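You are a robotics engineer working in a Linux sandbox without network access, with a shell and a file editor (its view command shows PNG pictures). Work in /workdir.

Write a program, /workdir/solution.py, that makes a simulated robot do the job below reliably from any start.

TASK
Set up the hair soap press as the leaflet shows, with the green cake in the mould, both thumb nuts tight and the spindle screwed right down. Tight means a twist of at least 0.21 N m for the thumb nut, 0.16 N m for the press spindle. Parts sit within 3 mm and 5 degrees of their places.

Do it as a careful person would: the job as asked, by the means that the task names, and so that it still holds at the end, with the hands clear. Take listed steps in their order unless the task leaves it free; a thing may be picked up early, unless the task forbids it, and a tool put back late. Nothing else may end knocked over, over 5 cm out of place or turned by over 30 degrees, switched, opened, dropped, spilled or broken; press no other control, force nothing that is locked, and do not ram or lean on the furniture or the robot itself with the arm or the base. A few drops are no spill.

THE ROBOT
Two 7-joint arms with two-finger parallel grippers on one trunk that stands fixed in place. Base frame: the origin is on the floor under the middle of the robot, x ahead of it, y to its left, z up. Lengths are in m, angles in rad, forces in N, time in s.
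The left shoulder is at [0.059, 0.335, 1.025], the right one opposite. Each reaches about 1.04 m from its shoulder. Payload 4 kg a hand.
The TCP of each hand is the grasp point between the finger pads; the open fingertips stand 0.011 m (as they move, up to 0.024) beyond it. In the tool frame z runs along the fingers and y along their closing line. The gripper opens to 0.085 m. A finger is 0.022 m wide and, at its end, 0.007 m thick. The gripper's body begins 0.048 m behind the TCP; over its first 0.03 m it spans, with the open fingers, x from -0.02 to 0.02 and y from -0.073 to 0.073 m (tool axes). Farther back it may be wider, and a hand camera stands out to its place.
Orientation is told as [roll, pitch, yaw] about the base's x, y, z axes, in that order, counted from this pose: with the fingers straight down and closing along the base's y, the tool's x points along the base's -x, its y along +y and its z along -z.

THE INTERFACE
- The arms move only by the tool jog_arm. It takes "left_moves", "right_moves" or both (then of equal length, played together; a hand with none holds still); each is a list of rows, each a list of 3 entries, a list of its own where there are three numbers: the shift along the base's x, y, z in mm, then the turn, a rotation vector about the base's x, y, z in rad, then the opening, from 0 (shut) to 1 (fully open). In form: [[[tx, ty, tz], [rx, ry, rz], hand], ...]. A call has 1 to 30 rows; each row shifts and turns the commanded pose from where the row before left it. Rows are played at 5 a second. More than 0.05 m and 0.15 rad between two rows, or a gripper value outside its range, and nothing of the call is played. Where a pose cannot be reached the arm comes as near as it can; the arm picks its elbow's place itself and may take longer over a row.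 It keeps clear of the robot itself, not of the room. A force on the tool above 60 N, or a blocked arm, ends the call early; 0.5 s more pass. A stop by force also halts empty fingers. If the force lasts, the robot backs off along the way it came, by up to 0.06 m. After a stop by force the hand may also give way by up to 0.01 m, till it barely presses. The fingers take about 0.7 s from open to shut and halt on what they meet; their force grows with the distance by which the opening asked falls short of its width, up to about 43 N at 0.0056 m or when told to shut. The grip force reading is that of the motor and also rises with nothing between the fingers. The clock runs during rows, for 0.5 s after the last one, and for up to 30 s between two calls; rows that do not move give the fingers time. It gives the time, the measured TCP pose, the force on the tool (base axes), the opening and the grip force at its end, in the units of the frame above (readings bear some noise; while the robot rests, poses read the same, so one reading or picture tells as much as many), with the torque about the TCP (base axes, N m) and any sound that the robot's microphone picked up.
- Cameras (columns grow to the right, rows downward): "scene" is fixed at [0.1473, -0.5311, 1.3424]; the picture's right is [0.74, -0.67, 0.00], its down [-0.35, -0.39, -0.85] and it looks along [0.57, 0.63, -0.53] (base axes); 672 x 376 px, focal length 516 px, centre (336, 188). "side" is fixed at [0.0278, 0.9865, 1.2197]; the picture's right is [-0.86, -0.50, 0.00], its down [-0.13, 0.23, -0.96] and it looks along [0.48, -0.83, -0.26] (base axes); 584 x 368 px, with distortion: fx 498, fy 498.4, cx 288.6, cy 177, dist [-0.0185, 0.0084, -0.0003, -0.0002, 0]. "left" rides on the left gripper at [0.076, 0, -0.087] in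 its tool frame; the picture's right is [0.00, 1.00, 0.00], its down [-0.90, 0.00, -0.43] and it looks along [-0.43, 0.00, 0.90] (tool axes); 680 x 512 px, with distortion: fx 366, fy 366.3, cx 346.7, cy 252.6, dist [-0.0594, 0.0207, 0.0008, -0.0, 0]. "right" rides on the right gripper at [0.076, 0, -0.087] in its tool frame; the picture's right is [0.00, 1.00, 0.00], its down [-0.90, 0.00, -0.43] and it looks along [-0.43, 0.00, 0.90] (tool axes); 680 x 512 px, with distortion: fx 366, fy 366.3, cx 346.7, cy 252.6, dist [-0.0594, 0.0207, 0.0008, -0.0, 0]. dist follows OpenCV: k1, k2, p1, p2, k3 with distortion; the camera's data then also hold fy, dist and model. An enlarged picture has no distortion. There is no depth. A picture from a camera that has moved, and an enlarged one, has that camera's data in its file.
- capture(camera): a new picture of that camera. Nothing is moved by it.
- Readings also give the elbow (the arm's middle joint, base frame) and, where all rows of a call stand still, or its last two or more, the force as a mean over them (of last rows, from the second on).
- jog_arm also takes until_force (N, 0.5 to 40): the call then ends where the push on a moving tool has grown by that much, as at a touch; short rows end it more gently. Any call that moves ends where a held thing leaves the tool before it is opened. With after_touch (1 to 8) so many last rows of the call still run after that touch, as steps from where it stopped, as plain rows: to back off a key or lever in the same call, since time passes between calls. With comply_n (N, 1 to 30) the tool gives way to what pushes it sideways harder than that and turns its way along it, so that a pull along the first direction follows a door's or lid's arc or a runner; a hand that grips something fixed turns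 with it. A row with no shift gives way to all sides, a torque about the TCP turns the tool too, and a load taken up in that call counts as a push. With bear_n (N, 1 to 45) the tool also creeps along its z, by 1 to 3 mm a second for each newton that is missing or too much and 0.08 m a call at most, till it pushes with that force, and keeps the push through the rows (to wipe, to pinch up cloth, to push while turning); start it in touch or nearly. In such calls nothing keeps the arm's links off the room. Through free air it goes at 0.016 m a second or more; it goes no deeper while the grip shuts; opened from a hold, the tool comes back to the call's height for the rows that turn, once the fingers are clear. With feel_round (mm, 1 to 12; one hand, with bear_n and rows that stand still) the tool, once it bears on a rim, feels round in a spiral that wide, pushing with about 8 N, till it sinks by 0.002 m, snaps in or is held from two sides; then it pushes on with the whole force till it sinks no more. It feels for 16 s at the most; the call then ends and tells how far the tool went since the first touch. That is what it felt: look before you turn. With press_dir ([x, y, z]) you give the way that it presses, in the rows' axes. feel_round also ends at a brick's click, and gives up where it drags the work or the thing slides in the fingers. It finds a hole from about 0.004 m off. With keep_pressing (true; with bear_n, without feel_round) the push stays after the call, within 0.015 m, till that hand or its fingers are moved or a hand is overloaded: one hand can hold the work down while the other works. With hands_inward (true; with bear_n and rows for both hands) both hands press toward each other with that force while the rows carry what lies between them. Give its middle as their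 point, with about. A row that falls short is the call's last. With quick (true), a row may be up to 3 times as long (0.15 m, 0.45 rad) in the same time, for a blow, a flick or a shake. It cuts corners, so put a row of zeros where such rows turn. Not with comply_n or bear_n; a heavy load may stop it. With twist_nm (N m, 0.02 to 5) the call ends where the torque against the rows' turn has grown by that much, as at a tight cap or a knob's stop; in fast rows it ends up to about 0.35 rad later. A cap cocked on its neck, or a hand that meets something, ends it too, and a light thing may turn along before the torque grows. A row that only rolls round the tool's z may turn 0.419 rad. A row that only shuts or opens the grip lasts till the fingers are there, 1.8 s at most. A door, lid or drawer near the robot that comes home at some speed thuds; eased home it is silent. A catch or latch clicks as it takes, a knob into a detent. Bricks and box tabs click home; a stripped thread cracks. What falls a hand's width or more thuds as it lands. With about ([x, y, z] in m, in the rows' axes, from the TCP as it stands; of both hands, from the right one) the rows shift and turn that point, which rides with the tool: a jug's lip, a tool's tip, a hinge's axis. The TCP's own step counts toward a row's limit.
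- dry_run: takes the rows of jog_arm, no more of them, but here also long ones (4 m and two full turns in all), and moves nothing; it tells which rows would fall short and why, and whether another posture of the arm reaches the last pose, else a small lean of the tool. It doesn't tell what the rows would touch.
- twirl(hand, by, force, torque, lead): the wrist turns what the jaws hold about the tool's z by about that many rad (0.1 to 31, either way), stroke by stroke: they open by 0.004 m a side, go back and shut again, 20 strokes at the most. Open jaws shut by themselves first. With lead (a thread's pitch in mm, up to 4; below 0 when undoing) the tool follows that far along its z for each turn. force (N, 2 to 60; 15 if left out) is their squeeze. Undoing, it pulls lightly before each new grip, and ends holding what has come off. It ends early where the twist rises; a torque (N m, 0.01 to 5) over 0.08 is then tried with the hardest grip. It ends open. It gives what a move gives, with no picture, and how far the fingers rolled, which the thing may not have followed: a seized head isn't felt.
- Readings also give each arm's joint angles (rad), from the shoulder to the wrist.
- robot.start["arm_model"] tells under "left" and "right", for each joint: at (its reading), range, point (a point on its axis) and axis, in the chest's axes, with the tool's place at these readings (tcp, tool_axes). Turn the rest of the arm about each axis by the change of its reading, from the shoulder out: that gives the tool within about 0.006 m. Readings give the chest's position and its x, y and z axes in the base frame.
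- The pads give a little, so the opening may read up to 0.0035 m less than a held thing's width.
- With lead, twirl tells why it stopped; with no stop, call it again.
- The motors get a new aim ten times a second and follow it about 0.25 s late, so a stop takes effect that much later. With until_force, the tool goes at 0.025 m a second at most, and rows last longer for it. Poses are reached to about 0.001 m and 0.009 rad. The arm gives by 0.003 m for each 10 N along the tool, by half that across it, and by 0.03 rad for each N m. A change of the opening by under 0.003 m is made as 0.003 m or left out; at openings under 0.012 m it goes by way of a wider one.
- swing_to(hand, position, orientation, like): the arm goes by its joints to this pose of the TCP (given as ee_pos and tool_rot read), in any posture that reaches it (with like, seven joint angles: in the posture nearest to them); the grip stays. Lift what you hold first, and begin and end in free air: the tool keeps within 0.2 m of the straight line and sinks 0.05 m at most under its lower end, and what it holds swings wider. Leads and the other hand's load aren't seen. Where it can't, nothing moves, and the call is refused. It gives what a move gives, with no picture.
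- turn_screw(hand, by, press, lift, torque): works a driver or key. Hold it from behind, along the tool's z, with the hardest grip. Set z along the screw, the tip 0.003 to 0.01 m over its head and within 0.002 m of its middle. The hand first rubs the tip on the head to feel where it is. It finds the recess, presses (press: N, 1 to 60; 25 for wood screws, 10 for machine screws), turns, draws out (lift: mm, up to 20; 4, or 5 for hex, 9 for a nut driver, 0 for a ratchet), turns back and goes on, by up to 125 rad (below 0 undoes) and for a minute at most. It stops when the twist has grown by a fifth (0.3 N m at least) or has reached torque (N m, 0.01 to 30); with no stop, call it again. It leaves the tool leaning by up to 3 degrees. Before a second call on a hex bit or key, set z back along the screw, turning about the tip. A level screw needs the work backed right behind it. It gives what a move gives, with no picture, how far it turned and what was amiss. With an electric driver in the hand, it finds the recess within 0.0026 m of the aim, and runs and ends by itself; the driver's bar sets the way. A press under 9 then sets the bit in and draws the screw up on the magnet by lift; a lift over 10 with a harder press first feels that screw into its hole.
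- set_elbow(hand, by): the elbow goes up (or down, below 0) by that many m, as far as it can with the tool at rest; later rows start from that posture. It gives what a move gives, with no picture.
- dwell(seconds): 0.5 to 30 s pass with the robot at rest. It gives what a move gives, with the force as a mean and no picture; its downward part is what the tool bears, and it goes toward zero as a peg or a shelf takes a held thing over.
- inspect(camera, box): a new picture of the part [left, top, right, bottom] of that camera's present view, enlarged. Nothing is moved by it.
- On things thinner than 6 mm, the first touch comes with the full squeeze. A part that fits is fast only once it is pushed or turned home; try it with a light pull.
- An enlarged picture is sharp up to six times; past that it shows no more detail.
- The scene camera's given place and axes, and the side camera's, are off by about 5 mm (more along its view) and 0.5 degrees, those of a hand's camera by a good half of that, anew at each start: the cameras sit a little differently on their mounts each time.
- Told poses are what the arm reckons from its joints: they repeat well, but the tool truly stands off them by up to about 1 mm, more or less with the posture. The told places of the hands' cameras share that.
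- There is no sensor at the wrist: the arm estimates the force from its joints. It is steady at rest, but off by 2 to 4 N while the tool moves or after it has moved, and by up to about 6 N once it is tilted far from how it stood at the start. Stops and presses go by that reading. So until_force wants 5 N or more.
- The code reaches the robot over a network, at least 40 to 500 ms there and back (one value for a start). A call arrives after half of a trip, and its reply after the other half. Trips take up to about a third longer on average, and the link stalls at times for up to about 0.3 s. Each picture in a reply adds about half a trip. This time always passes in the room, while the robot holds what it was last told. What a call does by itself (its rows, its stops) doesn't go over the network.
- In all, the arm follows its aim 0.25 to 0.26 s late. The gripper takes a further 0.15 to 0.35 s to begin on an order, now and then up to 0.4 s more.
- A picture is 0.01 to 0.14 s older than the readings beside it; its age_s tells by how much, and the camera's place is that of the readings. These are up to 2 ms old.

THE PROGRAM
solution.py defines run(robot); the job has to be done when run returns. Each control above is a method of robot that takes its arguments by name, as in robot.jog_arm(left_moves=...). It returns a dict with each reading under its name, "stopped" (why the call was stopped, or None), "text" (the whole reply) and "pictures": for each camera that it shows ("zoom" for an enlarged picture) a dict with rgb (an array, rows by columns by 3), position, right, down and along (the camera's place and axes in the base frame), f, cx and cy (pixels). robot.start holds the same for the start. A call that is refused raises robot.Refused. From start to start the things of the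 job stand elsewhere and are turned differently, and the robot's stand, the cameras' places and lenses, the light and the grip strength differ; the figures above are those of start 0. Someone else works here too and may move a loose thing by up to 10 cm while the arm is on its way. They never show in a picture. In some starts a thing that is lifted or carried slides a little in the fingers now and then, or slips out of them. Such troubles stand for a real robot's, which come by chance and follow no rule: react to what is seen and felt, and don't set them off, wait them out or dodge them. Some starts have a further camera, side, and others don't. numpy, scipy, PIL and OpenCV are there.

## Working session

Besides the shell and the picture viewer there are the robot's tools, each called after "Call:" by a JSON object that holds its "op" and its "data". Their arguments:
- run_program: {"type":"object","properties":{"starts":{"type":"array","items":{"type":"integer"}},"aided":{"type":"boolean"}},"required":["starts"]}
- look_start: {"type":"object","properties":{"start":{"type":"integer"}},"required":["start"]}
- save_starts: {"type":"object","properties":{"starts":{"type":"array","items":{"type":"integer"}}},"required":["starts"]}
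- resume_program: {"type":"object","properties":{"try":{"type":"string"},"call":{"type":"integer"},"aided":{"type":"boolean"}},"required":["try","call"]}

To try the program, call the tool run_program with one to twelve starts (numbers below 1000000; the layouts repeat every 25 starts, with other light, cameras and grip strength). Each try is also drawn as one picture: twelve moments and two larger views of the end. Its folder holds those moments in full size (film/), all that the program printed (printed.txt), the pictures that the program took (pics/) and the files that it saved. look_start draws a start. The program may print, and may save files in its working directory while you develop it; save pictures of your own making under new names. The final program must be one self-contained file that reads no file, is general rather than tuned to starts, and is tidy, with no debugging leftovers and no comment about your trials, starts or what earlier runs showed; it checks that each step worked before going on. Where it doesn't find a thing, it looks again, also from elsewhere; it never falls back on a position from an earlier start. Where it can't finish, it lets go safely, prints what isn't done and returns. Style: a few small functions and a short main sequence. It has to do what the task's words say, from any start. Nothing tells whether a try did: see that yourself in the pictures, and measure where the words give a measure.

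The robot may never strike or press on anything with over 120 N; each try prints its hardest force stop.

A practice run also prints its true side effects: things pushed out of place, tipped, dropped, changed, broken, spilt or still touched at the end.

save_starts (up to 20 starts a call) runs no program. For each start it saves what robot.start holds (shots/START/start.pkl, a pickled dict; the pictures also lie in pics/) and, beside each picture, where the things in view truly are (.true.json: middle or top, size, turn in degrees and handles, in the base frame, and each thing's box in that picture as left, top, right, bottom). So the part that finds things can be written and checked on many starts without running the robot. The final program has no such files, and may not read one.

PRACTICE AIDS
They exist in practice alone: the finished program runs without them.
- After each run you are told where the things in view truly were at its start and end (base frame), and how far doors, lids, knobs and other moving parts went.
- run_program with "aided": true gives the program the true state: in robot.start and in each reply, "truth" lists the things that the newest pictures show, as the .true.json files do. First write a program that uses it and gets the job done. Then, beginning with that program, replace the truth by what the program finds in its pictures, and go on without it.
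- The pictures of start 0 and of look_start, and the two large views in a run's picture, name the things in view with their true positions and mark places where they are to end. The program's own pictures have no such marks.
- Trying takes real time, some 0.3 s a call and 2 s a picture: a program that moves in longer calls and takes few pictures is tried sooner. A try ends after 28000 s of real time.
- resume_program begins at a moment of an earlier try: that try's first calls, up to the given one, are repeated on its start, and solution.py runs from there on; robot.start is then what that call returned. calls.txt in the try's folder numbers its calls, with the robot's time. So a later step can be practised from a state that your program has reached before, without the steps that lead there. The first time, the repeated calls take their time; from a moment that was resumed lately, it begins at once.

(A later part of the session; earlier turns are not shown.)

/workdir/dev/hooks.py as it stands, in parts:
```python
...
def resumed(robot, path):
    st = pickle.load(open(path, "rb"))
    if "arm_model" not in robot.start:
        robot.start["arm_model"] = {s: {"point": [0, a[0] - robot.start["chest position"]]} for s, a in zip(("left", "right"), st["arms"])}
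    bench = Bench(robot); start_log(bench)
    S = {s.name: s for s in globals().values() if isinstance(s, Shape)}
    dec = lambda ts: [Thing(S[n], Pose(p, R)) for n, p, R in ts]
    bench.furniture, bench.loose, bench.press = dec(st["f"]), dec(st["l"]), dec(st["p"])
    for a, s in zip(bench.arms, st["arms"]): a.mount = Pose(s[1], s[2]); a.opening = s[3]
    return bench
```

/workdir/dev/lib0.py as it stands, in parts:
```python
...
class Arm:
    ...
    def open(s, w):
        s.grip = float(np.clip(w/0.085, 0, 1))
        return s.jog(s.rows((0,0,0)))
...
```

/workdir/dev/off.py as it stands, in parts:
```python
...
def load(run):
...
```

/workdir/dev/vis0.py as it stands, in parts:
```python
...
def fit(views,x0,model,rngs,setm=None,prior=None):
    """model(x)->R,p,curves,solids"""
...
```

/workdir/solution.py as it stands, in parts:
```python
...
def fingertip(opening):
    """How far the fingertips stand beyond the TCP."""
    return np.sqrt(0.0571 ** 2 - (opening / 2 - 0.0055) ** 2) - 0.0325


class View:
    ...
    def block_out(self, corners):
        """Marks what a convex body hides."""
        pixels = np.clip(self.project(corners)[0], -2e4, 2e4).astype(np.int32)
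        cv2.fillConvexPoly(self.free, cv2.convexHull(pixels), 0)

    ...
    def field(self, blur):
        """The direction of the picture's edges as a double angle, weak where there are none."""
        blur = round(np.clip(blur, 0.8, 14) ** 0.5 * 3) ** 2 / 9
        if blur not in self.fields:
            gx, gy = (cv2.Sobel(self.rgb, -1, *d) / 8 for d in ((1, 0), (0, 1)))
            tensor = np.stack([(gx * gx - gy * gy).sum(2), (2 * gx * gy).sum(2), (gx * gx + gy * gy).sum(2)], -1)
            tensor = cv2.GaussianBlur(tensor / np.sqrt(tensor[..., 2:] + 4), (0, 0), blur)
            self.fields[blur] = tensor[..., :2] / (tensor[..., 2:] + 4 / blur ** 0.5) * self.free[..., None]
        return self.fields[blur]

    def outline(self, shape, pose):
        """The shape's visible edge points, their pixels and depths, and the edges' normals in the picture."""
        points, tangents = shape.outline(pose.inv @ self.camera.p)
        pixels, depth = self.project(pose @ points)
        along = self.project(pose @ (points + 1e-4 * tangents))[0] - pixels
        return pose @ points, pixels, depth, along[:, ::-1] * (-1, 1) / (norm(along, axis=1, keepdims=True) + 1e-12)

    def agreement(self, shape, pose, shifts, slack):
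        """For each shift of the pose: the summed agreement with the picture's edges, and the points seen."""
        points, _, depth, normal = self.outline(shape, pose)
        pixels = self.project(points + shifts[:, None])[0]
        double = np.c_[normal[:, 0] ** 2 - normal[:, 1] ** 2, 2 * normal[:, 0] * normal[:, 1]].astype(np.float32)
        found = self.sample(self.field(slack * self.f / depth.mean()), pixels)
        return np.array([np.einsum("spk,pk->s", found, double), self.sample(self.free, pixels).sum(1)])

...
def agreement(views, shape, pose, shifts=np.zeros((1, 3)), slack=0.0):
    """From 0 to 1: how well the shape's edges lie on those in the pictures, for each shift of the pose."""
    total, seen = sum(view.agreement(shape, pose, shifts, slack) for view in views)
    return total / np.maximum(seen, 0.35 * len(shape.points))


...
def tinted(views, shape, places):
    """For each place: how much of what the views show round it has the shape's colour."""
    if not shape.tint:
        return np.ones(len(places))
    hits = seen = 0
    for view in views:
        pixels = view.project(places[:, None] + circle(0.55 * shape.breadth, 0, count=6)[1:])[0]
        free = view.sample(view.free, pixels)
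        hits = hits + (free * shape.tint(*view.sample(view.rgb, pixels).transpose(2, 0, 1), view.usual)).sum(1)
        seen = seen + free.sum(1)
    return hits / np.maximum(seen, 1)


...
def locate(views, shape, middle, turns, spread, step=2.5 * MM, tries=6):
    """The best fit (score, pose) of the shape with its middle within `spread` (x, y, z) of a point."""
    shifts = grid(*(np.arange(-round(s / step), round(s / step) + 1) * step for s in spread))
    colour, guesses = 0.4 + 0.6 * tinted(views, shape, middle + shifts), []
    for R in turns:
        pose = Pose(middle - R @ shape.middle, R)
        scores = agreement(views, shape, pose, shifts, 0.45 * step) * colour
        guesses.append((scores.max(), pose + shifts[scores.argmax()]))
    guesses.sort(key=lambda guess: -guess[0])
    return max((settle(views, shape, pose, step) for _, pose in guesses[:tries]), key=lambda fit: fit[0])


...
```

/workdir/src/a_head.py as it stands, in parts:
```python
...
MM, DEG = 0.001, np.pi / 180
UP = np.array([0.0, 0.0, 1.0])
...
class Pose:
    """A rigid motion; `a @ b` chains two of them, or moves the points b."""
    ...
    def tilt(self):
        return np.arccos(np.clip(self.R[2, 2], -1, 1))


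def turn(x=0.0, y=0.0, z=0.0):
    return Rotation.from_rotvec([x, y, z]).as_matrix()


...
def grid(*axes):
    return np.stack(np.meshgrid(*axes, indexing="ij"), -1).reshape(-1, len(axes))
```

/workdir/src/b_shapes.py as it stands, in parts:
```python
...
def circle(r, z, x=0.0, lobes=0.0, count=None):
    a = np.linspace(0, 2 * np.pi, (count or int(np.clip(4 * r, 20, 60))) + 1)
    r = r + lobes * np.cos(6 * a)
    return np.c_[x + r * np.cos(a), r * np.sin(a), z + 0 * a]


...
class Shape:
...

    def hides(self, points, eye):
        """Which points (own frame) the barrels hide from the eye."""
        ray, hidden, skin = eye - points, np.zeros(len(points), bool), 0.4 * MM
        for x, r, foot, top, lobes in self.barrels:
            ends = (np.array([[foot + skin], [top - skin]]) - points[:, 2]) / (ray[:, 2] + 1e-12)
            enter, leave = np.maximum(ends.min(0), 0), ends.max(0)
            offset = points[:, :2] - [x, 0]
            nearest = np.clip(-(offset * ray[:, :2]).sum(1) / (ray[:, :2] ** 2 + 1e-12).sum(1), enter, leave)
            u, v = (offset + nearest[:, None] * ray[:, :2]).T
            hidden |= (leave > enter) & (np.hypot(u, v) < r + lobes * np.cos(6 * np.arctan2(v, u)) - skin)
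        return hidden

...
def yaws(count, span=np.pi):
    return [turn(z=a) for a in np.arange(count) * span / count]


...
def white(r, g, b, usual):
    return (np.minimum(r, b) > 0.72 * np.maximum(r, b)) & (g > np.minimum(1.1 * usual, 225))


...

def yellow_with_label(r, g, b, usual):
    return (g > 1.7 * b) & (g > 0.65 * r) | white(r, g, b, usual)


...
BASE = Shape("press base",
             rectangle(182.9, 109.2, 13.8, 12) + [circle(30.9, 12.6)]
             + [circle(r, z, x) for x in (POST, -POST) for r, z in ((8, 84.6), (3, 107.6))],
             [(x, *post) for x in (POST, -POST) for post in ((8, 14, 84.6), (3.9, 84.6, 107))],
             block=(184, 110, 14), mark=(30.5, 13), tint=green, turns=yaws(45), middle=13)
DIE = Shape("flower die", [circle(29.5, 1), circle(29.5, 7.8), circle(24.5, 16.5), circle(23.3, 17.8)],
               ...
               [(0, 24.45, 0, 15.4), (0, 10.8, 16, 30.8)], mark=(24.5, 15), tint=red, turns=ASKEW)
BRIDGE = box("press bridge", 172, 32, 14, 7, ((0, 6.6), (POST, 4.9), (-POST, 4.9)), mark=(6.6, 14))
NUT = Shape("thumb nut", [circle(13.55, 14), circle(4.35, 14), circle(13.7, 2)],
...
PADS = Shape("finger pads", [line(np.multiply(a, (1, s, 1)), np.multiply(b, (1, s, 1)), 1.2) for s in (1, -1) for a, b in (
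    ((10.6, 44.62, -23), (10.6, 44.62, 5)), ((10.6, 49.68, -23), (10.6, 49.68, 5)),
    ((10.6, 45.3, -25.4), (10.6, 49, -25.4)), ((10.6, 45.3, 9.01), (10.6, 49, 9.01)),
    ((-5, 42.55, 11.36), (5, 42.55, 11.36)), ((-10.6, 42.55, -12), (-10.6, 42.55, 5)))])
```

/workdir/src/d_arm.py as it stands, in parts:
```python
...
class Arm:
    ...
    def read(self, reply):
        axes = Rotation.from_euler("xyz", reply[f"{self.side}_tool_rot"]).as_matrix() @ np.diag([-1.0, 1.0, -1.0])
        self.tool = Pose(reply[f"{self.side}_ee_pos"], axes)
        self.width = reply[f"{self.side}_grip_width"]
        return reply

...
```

```bash
cd /workdir
cat > src/c_vision.py <<'E'


# ---------------------------------------------------------------- seeing

def fingertip(opening):
    """How far the fingertips stand beyond the TCP."""
    return np.sqrt(0.0571 ** 2 - (opening / 2 - 0.0055) ** 2) - 0.0325


class View:
    """An enlarged picture from a hand camera, with the camera's pose as told and as corrected."""

    def __init__(self, picture, mount):
        axes = Rotation.from_matrix(np.column_stack([picture[k] for k in ("right", "down", "along")]))
        self.told = Pose(picture["position"], axes.as_matrix())
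        self.camera = self.told @ mount
        self.f, self.centre = picture["f"], np.array([picture["cx"], picture["cy"]]) - 0.5
        self.rgb = cv2.GaussianBlur(picture["rgb"].astype(np.float32), (0, 0), 1.0)
        self.free = np.pad(np.ones(np.subtract(self.rgb.shape[:2], 6), np.uint8), 3)
        self.usual, self.fields = np.median(self.rgb[..., 1]), {}

    def project(self, points):
        local = self.camera.inv @ points
        depth = np.maximum(local[..., 2], 0.005)
        return self.centre + self.f * local[..., :2] / depth[..., None], depth

    def aside(self, a, b):
        """How far apart two points are across the line of sight."""
        ray = a - self.camera.p
        return norm(np.cross(b - a, ray)) / norm(ray)

    def block_out(self, *corners):
        """Marks what a convex body hides."""
        pixels = np.clip(self.project(np.vstack(corners))[0], -2e4, 2e4).astype(np.int32)
        cv2.fillConvexPoly(self.free, cv2.convexHull(pixels), 0)

    def block_out_hand(self, tool, opening):
        inner, tip = opening / 2 - 0.4 * MM, fingertip(opening) + 0.5 * MM
        for s in (1, -1):
            self.block_out(tool @ grid((-0.0115, 0.0115), (s * inner, s * (inner + 0.009)), (tip - 0.04, tip)))
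            self.block_out(tool @ grid((-0.014, 0.014), (s * inner, s * (inner + 0.016)), [tip - 0.038]),
                           tool @ grid((-0.02, 0.02), (s * 0.01, s * 0.075), [-0.062]))
        self.block_out(tool @ grid((-0.02, 0.02), (-0.07, 0.07), (-0.08, -0.055)))

    @staticmethod
    def sample(image, pixels):
        flat = pixels.reshape(-1, pixels.shape[-2], 2).astype(np.float32)
        return cv2.remap(image, flat, None, cv2.INTER_LINEAR).reshape(pixels.shape[:-1] + image.shape[2:])

    def field(self, blur):
        """The direction of the picture's edges as a double angle, weak where there are none."""
        blur = round(np.clip(blur, 0.8, 14) ** 0.5 * 3) ** 2 / 9
        if blur not in self.fields:
            gx, gy = (cv2.Sobel(self.rgb, -1, *d) / 8 for d in ((1, 0), (0, 1)))
            tensor = np.stack([(gx * gx - gy * gy).sum(2), (2 * gx * gy).sum(2), (gx * gx + gy * gy).sum(2)], -1)
            tensor = cv2.GaussianBlur(tensor / np.sqrt(tensor[..., 2:] + 4), (0, 0), blur)
            self.fields[blur] = tensor[..., :2] / (tensor[..., 2:] + 4 / blur ** 0.5) * self.free[..., None]
        return self.fields[blur]

    def outline(self, shape, pose):
        """The shape's visible edge points, their pixels and depths, and the edges' normals in the picture."""
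        points, tangents = shape.outline(pose.inv @ self.camera.p)
        pixels, depth = self.project(pose @ points)
        along = self.project(pose @ (points + 1e-4 * tangents))[0] - pixels
        return pose @ points, pixels, depth, along[:, ::-1] * (-1, 1) / (norm(along, axis=1, keepdims=True) + 1e-12)

    def agreement(self, shape, pose, shifts, slack):
        """For each shift of the pose: the summed agreement with the picture's edges, and the points seen."""
        points, _, depth, normal = self.outline(shape, pose)
        pixels = self.project(points + shifts[:, None])[0]
        double = np.c_[normal[:, 0] ** 2 - normal[:, 1] ** 2, 2 * normal[:, 0] * normal[:, 1]].astype(np.float32)
        found = self.sample(self.field(slack * self.f / depth.mean()), pixels)
        return np.array([np.einsum("spk,pk->s", found, double), self.sample(self.free, pixels).sum(1)])

    def misses(self, shape, pose, reach):
        """The outline's points, the normals of the planes of sight through the edges near them, and their misses."""
        points, pixels, depth, normal = self.outline(shape, pose)
        span = np.clip(reach * self.f / depth.mean(), 2.5, 40)
        steps = np.arange(-span - 1, span + 1.1, 0.5)
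        across = pixels[:, None] + steps[:, None] * normal[:, None]
        profile = sum(self.sample(self.rgb, across + a * normal[:, None, ::-1] * (-1, 1)) for a in (-2, 0, 2)) / 3
        slope = norm(profile[:, 2:] - profile[:, :-2], axis=2) * self.sample(self.free, across)[:, 1:-1]
        before, at, after, steps = slope[:, :-2], slope[:, 1:-1], slope[:, 2:], steps[2:-2]
        merit = ((at > before) & (at >= after) & (at > 2.5)) * np.sqrt(at) * np.exp(-(steps / span) ** 2)
        best = np.arange(len(points)), merit.argmax(1)
        offset = steps[best[1]] + 0.25 * (before - after)[best] / np.minimum((before - 2 * at + after)[best], -1e-6)
        planes = np.c_[normal, -((normal * (pixels - self.centre)).sum(1) + offset) / self.f] @ self.camera.R.T
        good = (merit[best] > 0) & (self.sample(self.free, pixels) > 0)
        return points[good], planes[good], ((points - self.camera.p) * planes).sum(1)[good]


def agreement(views, shape, pose, shifts=np.zeros((1, 3)), slack=0.0):
    """From 0 to 1: how well the shape's edges lie on those in the pictures, for each shift of the pose."""
    total, seen = sum(view.agreement(shape, pose, shifts, slack) for view in views)
    return total / np.maximum(seen, 0.35 * len(shape.points))


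def robust_step(jacobian, misses, scale, stiffness, moved=0.0):
    """The step that cancels most misses, against a spring that pulls back to where the fit began."""
    step = np.zeros(len(stiffness))
    for _ in range(4):
        weighted = jacobian.T / (1 + ((misses + jacobian @ step) / scale) ** 2)
        step = -np.linalg.solve(weighted @ jacobian + np.diag(stiffness), weighted @ misses + stiffness * moved)
    return step


def refine(views, shape, pose, reach=3 * MM, firm=1e-4):
    """Draws the shape's edges onto those in the pictures; the firmer, the more it keeps its tilt."""
    stiffness, moved = np.array([0.02, 0.02, 0.02, firm, firm, 1e-5]), np.zeros(6)
    for reach in np.geomspace(reach, 0.4 * MM, 9):
        points, planes, misses = map(np.concatenate, zip(*(view.misses(shape, pose, reach) for view in views)))
        middle = pose @ shape.middle
        step = robust_step(np.c_[planes, np.cross(points - middle, planes)], misses, 0.3 * reach, stiffness, moved)
        pose, moved = shape.posed(middle + step[:3], turn(*step[3:]) @ pose.R), moved + step
    return pose


def refine_mount(finger_views, tool, base_views, base, mount):
    """The camera's mount that best explains both the fingers and the press base seen from several sides."""
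    for reach in np.geomspace(2 * MM, 0.4 * MM, 8):
        jacobians, errors = [], []
        for view in finger_views + base_views:
            view.camera, near = view.told @ mount, view in finger_views
            points, planes, misses = view.misses(*((PADS, tool, reach / 2) if near else (BASE, base, reach)))
            by_mount = -np.c_[planes @ view.camera.R, np.cross(view.camera.inv @ points, planes @ view.camera.R)]
            by_base = np.c_[planes, np.cross(points - base.p, planes)]
            jacobians.append(np.c_[2 * by_mount, 0 * by_base] if near else np.c_[by_mount, by_base])
            errors.append(2 * misses if near else misses)
        step = robust_step(np.vstack(jacobians), np.concatenate(errors), 0.3 * reach, np.full(12, 1e-5))
        mount, base = mount @ Pose(step[:3], turn(*step[3:6])), Pose(base.p + step[6:9], turn(*step[9:]) @ base.R)
    return mount, base


def tinted(views, shape, places):
    """For each place: how much of what the views show round it has the shape's colour."""
    hits = seen = 0
    for view in views:
        pixels = view.project(places[:, None] + circle(0.55 * shape.breadth, 0, count=6)[1:])[0]
        free = view.sample(view.free, pixels)
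        hits = hits + (free * shape.tint(*view.sample(view.rgb, pixels).transpose(2, 0, 1), view.usual)).sum(1)
        seen = seen + free.sum(1)
    return hits / np.maximum(seen, 1)


def colour_weight(views, shape, middles):
    """Round parts have like outlines, so their scores take in their colour."""
    return 0.4 + 0.6 * tinted(views, shape, middles) if shape.tint and shape.block is None else np.ones(len(middles))


def settle(views, shape, pose, reach=3 * MM):
    """The refined pose with its score; what stands nearly upright is taken to stand upright."""
    pose = refine(views, shape, pose, reach)
    if pose.tilt < shape.steady:
        upright = shape.posed(pose @ shape.middle, turn(*np.cross(pose.axis, UP)) @ pose.R)
        pose = refine(views, shape, upright, MM, firm=1e3)
    return (agreement(views, shape, pose) * colour_weight(views, shape, pose @ [shape.middle]))[0], pose


def best(fits):
    return max(fits, key=lambda fit: fit[0])


def locate(views, shape, middle, turns, spread, step, tries=6):
    """The best fit (score, pose) of the shape with its middle within `spread` (x, y, z) of a point."""
    shifts = grid(*(np.arange(-round(s / step), round(s / step) + 1) * step for s in spread))
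    colour, guesses = colour_weight(views, shape, middle + shifts), []
    for R in turns:
        scores = agreement(views, shape, shape.posed(middle, R), shifts, 0.45 * step) * colour
        guesses.append((scores.max(), shape.posed(middle + shifts[scores.argmax()], R)))
    guesses.sort(key=lambda guess: -guess[0])
    return best(settle(views, shape, pose, step) for _, pose in guesses[:tries])


def likely_places(views, shape, marks, places, count):
    """The places (on the bench) over which one of the marks (shape, pose) and the shape's colour show best."""
    def merit(some):
        edges = [agreement(views, mark, pose + some[0], some - some[0], 2 * MM) for mark, pose in marks]
        height = max(marks[0][1].p[2], marks[0][0].middle[2])
        return np.max(edges, axis=0) + (tinted(views, shape, some + UP * height) if shape.tint else 0)

    merits, found = np.concatenate([merit(some) for some in np.array_split(places, len(places) // 3000 + 1)]), []
    for _ in range(count):
        found.append(places[merits.argmax()])
        merits[norm(places - found[-1], axis=1) < 0.022] = -1
    return found
E
python3 - <<'E'
s=open('/workdir/src/b_shapes.py').read()
s=s.replace('''    def hides(''','''    def posed(self, middle, R):
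        return Pose(middle - R @ self.middle, R)

    def hides(''')
s=s.replace(" | white(r, g, b, usual)","").replace("_with_label","")
s=s.replace("mark=(6.6, 14))","mark=(6.6, 14), steady=6 * DEG)").replace("turns=yaws(45), middle=13)","turns=yaws(45), middle=13, steady=10 * DEG)")
open('/workdir/src/b_shapes.py','w').write(s)
E
sed -n '/^class Thing/,$p' src/b_shapes.py | sed -n '20,200p' | head -5; cd dev; cat > t7.py <<'E'
from off import *
import json
ims=[]
for n,w in ((13,0.0488),(19,0.0),(40,0.0217),(46,0.0319)):
    pass
print(sorted(glob.glob('/workdir/runs/009_start8/pics/*'))[:12])
E
python3 t7.py; python3 -c "
import json;print(json.load(open(sorted(__import__('glob').glob('/workdir/runs/009_start8/pics/*zoom*.json'))[12])))"; ls /workdir/runs/009_start8/pics | grep -c png
```

```text
def yaws(count, span=np.pi):
    return [turn(z=a) for a in np.arange(count) * span / count]


['/workdir/runs/009_start8/pics/000_left.json', '/workdir/runs/009_start8/pics/000_left.png', '/workdir/runs/009_start8/pics/000_right.json', '/workdir/runs/009_start8/pics/000_right.png', '/workdir/runs/009_start8/pics/000_scene.json', '/workdir/runs/009_start8/pics/000_scene.png', '/workdir/runs/009_start8/pics/000_side.json', '/workdir/runs/009_start8/pics/000_side.png', '/workdir/runs/009_start8/pics/004_zoom.json', '/workdir/runs/009_start8/pics/004_zoom.png', '/workdir/runs/009_start8/pics/005_zoom.json', '/workdir/runs/009_start8/pics/005_zoom.png']
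{'position': [0.5995, -0.0875, 1.0468], 'right': [0.173, -0.9849, 0.0001], 'down': [-0.8822, -0.1551, -0.4446], 'along': [0.4378, 0.0769, -0.8957], 'f': 655.9, 'cx': 332.8, 'cy': 263.6, 'age_s': 0.089}
62
```

```bash
cd /workdir && ls -la . src dev && cat src/a_head.py src/b_shapes.py
```

```text
.:
total 84
drwxr-xr-x  8 agent agent  4096 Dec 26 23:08 .
drwxr-xr-x 22 root  root   4096 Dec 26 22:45 ..
drwxr-xr-x  2 agent agent  4096 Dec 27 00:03 dev
drwxr-xr-x  2 agent agent  4096 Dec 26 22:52 pics
drwxr-xr-x 23 agent agent  4096 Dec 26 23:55 runs
drwxr-xr-x 15 agent agent  4096 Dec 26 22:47 shots
-rw-r--r--  1 agent agent 41067 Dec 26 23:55 solution.py
drwxr-xr-x  2 agent agent  4096 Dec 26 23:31 src
drwxr-xr-x  3 agent agent  4096 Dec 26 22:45 start0
-rw-r--r--  1 agent agent   651 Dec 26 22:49 tr.py

dev:
total 108
drwxr-xr-x 2 agent agent 4096 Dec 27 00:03 .
drwxr-xr-x 8 agent agent 4096 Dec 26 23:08 ..
-rwxr-xr-x 1 agent agent  147 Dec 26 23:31 build.sh
-rw-r--r-- 1 agent agent 1054 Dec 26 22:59 dims.py
-rw-r--r-- 1 agent agent 2151 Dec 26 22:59 dims2.py
-rw-r--r-- 1 agent agent 1573 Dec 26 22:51 e1.py
-rw-r--r-- 1 agent agent  319 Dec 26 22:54 e2.py
-rw-r--r-- 1 agent agent 1924 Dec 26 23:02 e3.py
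-rw-r--r-- 1 agent agent 2244 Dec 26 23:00 e3b.py
-rw-r--r-- 1 agent agent 1973 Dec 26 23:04 fing.py
-rw-r--r-- 1 agent agent 2975 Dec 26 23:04 fing2.py
-rw-r--r-- 1 agent agent 1518 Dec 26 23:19 fitdims.py
-rw-r--r-- 1 agent agent 3337 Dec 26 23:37 hooks.py
-rw-r--r-- 1 agent agent 2802 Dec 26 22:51 lib0.py
-rw-r--r-- 1 agent agent  896 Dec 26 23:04 m.npy
-rw-r--r-- 1 agent agent  628 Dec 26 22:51 mont.py
-rw-r--r-- 1 agent agent 1579 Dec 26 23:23 off.py
-rw-r--r-- 1 agent agent 1562 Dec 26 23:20 spindle_poses.pkl
-rw-r--r-- 1 agent agent  609 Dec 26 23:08 t1.py
-rw-r--r-- 1 agent agent 1527 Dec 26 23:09 t2.py
-rw-r--r-- 1 agent agent 1465 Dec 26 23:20 t3.py
-rw-r--r-- 1 agent agent 1717 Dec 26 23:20 t4.py
-rw-r--r-- 1 agent agent  930 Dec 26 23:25 t5.py
-rw-r--r-- 1 agent agent 1839 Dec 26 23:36 t6.py
-rw-r--r-- 1 agent agent  170 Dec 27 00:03 t7.py
-rw-r--r-- 1 agent agent 4025 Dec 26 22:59 vis0.py
-rw-r--r-- 1 agent agent 1238 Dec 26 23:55 x1.py

src:
total 56
drwxr-xr-x 2 agent agent  4096 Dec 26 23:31 .
drwxr-xr-x 8 agent agent  4096 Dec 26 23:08 ..
-rw-r--r-- 1 agent agent  2035 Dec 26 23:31 a_head.py
-rw-r--r-- 1 agent agent  7948 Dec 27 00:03 b_shapes.py
-rw-r--r-- 1 agent agent 10458 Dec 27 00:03 c_vision.py
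-rw-r--r-- 1 agent agent  5963 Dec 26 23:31 d_arm.py
-rw-r--r-- 1 agent agent  2569 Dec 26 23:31 e_plan.py
-rw-r--r-- 1 agent agent  8959 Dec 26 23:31 f_job.py
"""Sets up the hair soap press: die, ring, cake, piston, bridge, two thumb nuts and the spindle.

Every part is found and measured by fitting a model of its edges to the hand cameras' pictures.
Lengths are in m and angles in rad. A part's own frame has its origin in the middle of its underside.
"""
from functools import lru_cache

import cv2
import numpy as np
from numpy.linalg import norm
from scipy.spatial.transform import Rotation

MM, DEG = 0.001, np.pi / 180
UP = np.array([0.0, 0.0, 1.0])


class Trouble(Exception):
    """A step did not work."""


# ---------------------------------------------------------------- poses

class Pose:
    """A rigid motion; `a @ b` chains two of them, or moves the points b."""

    def __init__(self, p=(0, 0, 0), R=np.eye(3)):
        self.p, self.R = np.array(p, float), np.array(R, float)

    def __matmul__(self, other):
        if isinstance(other, Pose):
            return Pose(self @ other.p, self.R @ other.R)
        return np.asarray(other) @ self.R.T + self.p

    def __add__(self, shift):
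        return Pose(self.p + shift, self.R)

    @property
    def inv(self):
        return Pose(-self.p @ self.R, self.R.T)

    @property
    def axis(self):
        return self.R[:, 2]

    @property
    def yaw(self):
        return np.arctan2(self.R[1, 0], self.R[0, 0])

    @property
    def tilt(self):
        return np.arccos(np.clip(self.R[2, 2], -1, 1))


def turn(x=0.0, y=0.0, z=0.0):
    return Rotation.from_rotvec([x, y, z]).as_matrix()


def rotation_between(a, b):
    return Rotation.from_matrix(b @ a.T).as_rotvec()


def level(angle):
    return np.array([np.cos(angle), np.sin(angle), 0.0])


def wrap(angle):
    return (angle + np.pi) % (2 * np.pi) - np.pi


def hand_axes(heading, lean):
    """Tool axes with the camera on the side of `heading` and the fingers leaning that way."""
    return turn(z=heading) @ turn(y=-lean) @ np.diag([1.0, -1.0, -1.0])


def grid(*axes):
    return np.stack(np.meshgrid(*axes, indexing="ij"), -1).reshape(-1, len(axes))


# ---------------------------------------------------------------- the things (sizes in mm)

def circle(r, z, x=0.0, lobes=0.0, count=None):
    a = np.linspace(0, 2 * np.pi, (count or int(np.clip(4 * r, 20, 60))) + 1)
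    r = r + lobes * np.cos(6 * a)
    return np.c_[x + r * np.cos(a), r * np.sin(a), z + 0 * a]


def line(a, b, step=5.0):
    return np.linspace(a, b, int(norm(np.subtract(b, a)) / step) + 2)


def rectangle(length, width, z, corner):
    x, y = length / 2, width / 2
    return [edge for s in (1, -1) for edge in (line([corner - x, s * y, z], [x - corner, s * y, z]),
                                               line([s * x, corner - y, z], [s * x, y - corner, z]))]


class Shape:
    """A thing's sharp edges, its upright barrels (x, radius, foot, top, lobes) and a block (length, width, top).

    For the first search it has a round mark (radius, height), a test of its colour and its likely turns.
    """

    def __init__(self, name, edges, barrels=(), block=None, mark=None, tint=None, turns=(np.eye(3),), middle=None,
                 steady=2.5 * DEG):
        self.name, self.tint, self.turns, self.steady = name, tint, turns, steady
        self.points = np.vstack([(e[1:] + e[:-1]) / 2 for e in edges]) * MM
        self.tangents = np.vstack([np.diff(e, axis=0) for e in edges])
        self.tangents /= norm(self.tangents, axis=1, keepdims=True)
        self.barrels = [np.r_[barrel, 0][:5] * MM for barrel in barrels]
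        self.block = block and np.array(block) * MM
        self.mark = mark and np.array(mark) * MM
        self.height = self.points[:, 2].max()
        self.middle = UP * (middle * MM if middle else self.height / 2)
        self.radius = norm(self.points - self.middle, axis=1).max()
        self.breadth = self.points[:, 1].max()

    def posed(self, middle, R):
        return Pose(middle - R @ self.middle, R)

    def hides(self, points, eye):
        """Which points (own frame) the barrels hide from the eye."""
        ray, hidden, skin = eye - points, np.zeros(len(points), bool), 0.4 * MM
        for x, r, foot, top, lobes in self.barrels:
            ends = (np.array([[foot + skin], [top - skin]]) - points[:, 2]) / (ray[:, 2] + 1e-12)
            enter, leave = np.maximum(ends.min(0), 0), ends.max(0)
            offset = points[:, :2] - [x, 0]
            nearest = np.clip(-(offset * ray[:, :2]).sum(1) / (ray[:, :2] ** 2 + 1e-12).sum(1), enter, leave)
            u, v = (offset + nearest[:, None] * ray[:, :2]).T
            hidden |= (leave > enter) & (np.hypot(u, v) < r + lobes * np.cos(6 * np.arctan2(v, u)) - skin)
        return hidden

    def outline(self, eye):
        """The points and tangents of the edges and flanks that show from the eye (own frame)."""
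        points, tangents = [self.points], [self.tangents]
        for x, r, foot, top, lobes in self.barrels:
            if np.hypot(eye[0] - x, eye[1]) > max(1.2 * r, 0.2 * abs(eye[2])):
                rim, z = circle(r, 0, x, lobes, 120), np.arange(foot + 1.5 * MM, top - MM, 2 * MM)
                bearing = np.angle(((rim - eye) @ (1, 1j, 0)) / (x - eye @ (1, 1j, 0)))
                for flank in rim[[bearing.argmin(), bearing.argmax()]]:
                    points.append(flank + z[:, None] * UP)
                    tangents.append(np.tile(UP, (len(z), 1)))
        points, tangents = np.vstack(points), np.vstack(tangents)
        shown = ~self.hides(points, eye)
        return points[shown], tangents[shown]


class Thing:
    """A shape at a pose."""

    def __init__(self, shape, pose):
        self.shape, self.pose = shape, pose

    @property
    def middle(self):
        return self.pose @ self.shape.middle

    def gaps(self, points):
        """How far each point is outside the thing."""
        points, block = self.pose.inv @ points, self.shape.block
        gaps = [np.c_[np.hypot(points[:, 0] - x, points[:, 1]) - r - lobes, abs(points[:, 2] - (foot + top) / 2)
                      - (top - foot) / 2] for x, r, foot, top, lobes in self.shape.barrels]
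        if block is not None:
            gaps.append(abs(points - UP * block / 2) - block / 2)
        return np.min([norm(np.maximum(gap, 0), axis=1) + np.minimum(gap.max(1), 0) for gap in gaps], axis=0)


def yaws(count, span=np.pi):
    return [turn(z=a) for a in np.arange(count) * span / count]


def tipped(tilt, count):
    return [R @ turn(y=tilt) for R in yaws(count, 2 * np.pi)]


def red(r, g, b, usual):
    return (r > 1.6 * g) & (r > 1.7 * b)


def lime(r, g, b, usual):
    return (g > 0.95 * r) & (g > 1.3 * b) & (r > 1.15 * b)


def green(r, g, b, usual):
    return (g > 1.08 * r) & (g > 1.04 * b)


def white(r, g, b, usual):
    return (np.minimum(r, b) > 0.72 * np.maximum(r, b)) & (g > np.minimum(1.1 * usual, 225))


def black(r, g, b, usual):
    return (g < 0.6 * usual) & (g < 1.2 * np.maximum(r, b)) & (r < 1.25 * b)


def yellow(r, g, b, usual):
    return (g > 1.7 * b) & (g > 0.65 * r)


def pink(r, g, b, usual):
    return (r > 1.15 * g) & (b > g)


def box(name, length, width, top, corner=1, holes=(), **more):
    edges = rectangle(length, width, top, corner) + [circle(r, top, x) for x, r in holes]
    return Shape(name, edges, block=(length, width, top), **{"turns": yaws(45), **more})


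POST = 70
ASKEW = [np.eye(3)] + tipped(15 * DEG, 8) + tipped(27 * DEG, 8)
BASE = Shape("press base",
             rectangle(182.9, 109.2, 13.8, 12) + [circle(30.9, 12.6)]
             + [circle(r, z, x) for x in (POST, -POST) for r, z in ((8, 84.6), (3, 107.6))],
             [(x, *post) for x in (POST, -POST) for post in ((8, 14, 84.6), (3.9, 84.6, 107))],
             block=(184, 110, 14), mark=(30.5, 13), tint=green, turns=yaws(45), middle=13, steady=10 * DEG)
DIE = Shape("flower die", [circle(29.5, 1), circle(29.5, 7.8), circle(24.5, 16.5), circle(23.3, 17.8)],
            [(0, 29.5, 0, 7.8), (0, 24.5, 8, 16.5)], mark=(29.5, 8), tint=white, turns=ASKEW)
RING = Shape("mould ring", [circle(29, 0.5), circle(29.05, 43.9), circle(26.2, 43.9)],
             [(0, 29, 0, 43.5)], mark=(28, 44), turns=ASKEW)
CAKE = Shape("soap cake", [circle(22.3, 2), circle(22.2, 20.4)],
             [(0, 22.35, 1, 20.4)], mark=(22.5, 20), tint=lime, turns=ASKEW)
PISTON = Shape("press piston", [circle(24.4, 0.7), circle(24.4, 15.4), circle(10.6, 30.8)],
               [(0, 24.45, 0, 15.4), (0, 10.8, 16, 30.8)], mark=(24.5, 15), tint=red, turns=ASKEW)
BRIDGE = box("press bridge", 172, 32, 14, 7, ((0, 6.6), (POST, 4.9), (-POST, 4.9)), mark=(6.6, 14), steady=6 * DEG)
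NUT = Shape("thumb nut", [circle(13.55, 14), circle(4.35, 14), circle(13.7, 2)],
            [(0, 13.7, 1, 13.8)], mark=(14, 13), turns=ASKEW[:9], steady=7 * DEG)
SPINDLE = Shape("press spindle",
                [circle(20, z, lobes=1.6) for z in (40, 52)] + [circle(18.05, z, lobes=1.45) for z in (38, 54)]
                + [circle(11, 18), circle(11, 23), circle(3.7, 0.6)],
                [(0, 3.7, 0.6, 3), (0, 5.6, 3, 18), (0, 11, 18, 23), (0, 6, 23, 38), (0, 20, 40, 52, 1.6)],
                mark=(19, 25), tint=black, middle=46,
                turns=[R @ spin for R in [np.eye(3)] + tipped(66 * DEG, 24) + tipped(90 * DEG, 24)
                       for spin in yaws(3, 60 * DEG)])
BOARD = box("work board", 530, 500, 9, turns=[turn(z=a * DEG) for a in range(-8, 9)])
TABLE = box("table", 900, 2000, 30)
LEAFLET = box("leaflet", 120, 420, 290)
STAND = box("parts stand", 70, 70, 25, 6, [(0, 6.5)], turns=yaws(24, 90 * DEG))
CARTON = box("hair oil carton", 72, 24, 22, tint=yellow)
BAR = box("shampoo bar", 56, 40, 20, tint=pink)
PADS = Shape("finger pads", [line(np.multiply(a, (1, s, 1)), np.multiply(b, (1, s, 1)), 1.2) for s in (1, -1) for a, b in (
    ((10.6, 44.62, -23), (10.6, 44.62, 5)), ((10.6, 49.68, -23), (10.6, 49.68, 5)),
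    ((10.6, 45.3, -25.4), (10.6, 49, -25.4)), ((10.6, 45.3, 9.01), (10.6, 49, 9.01)),
    ((-5, 42.55, 11.36), (5, 42.55, 11.36)), ((-10.6, 42.55, -12), (-10.6, 42.55, 5)))])
```

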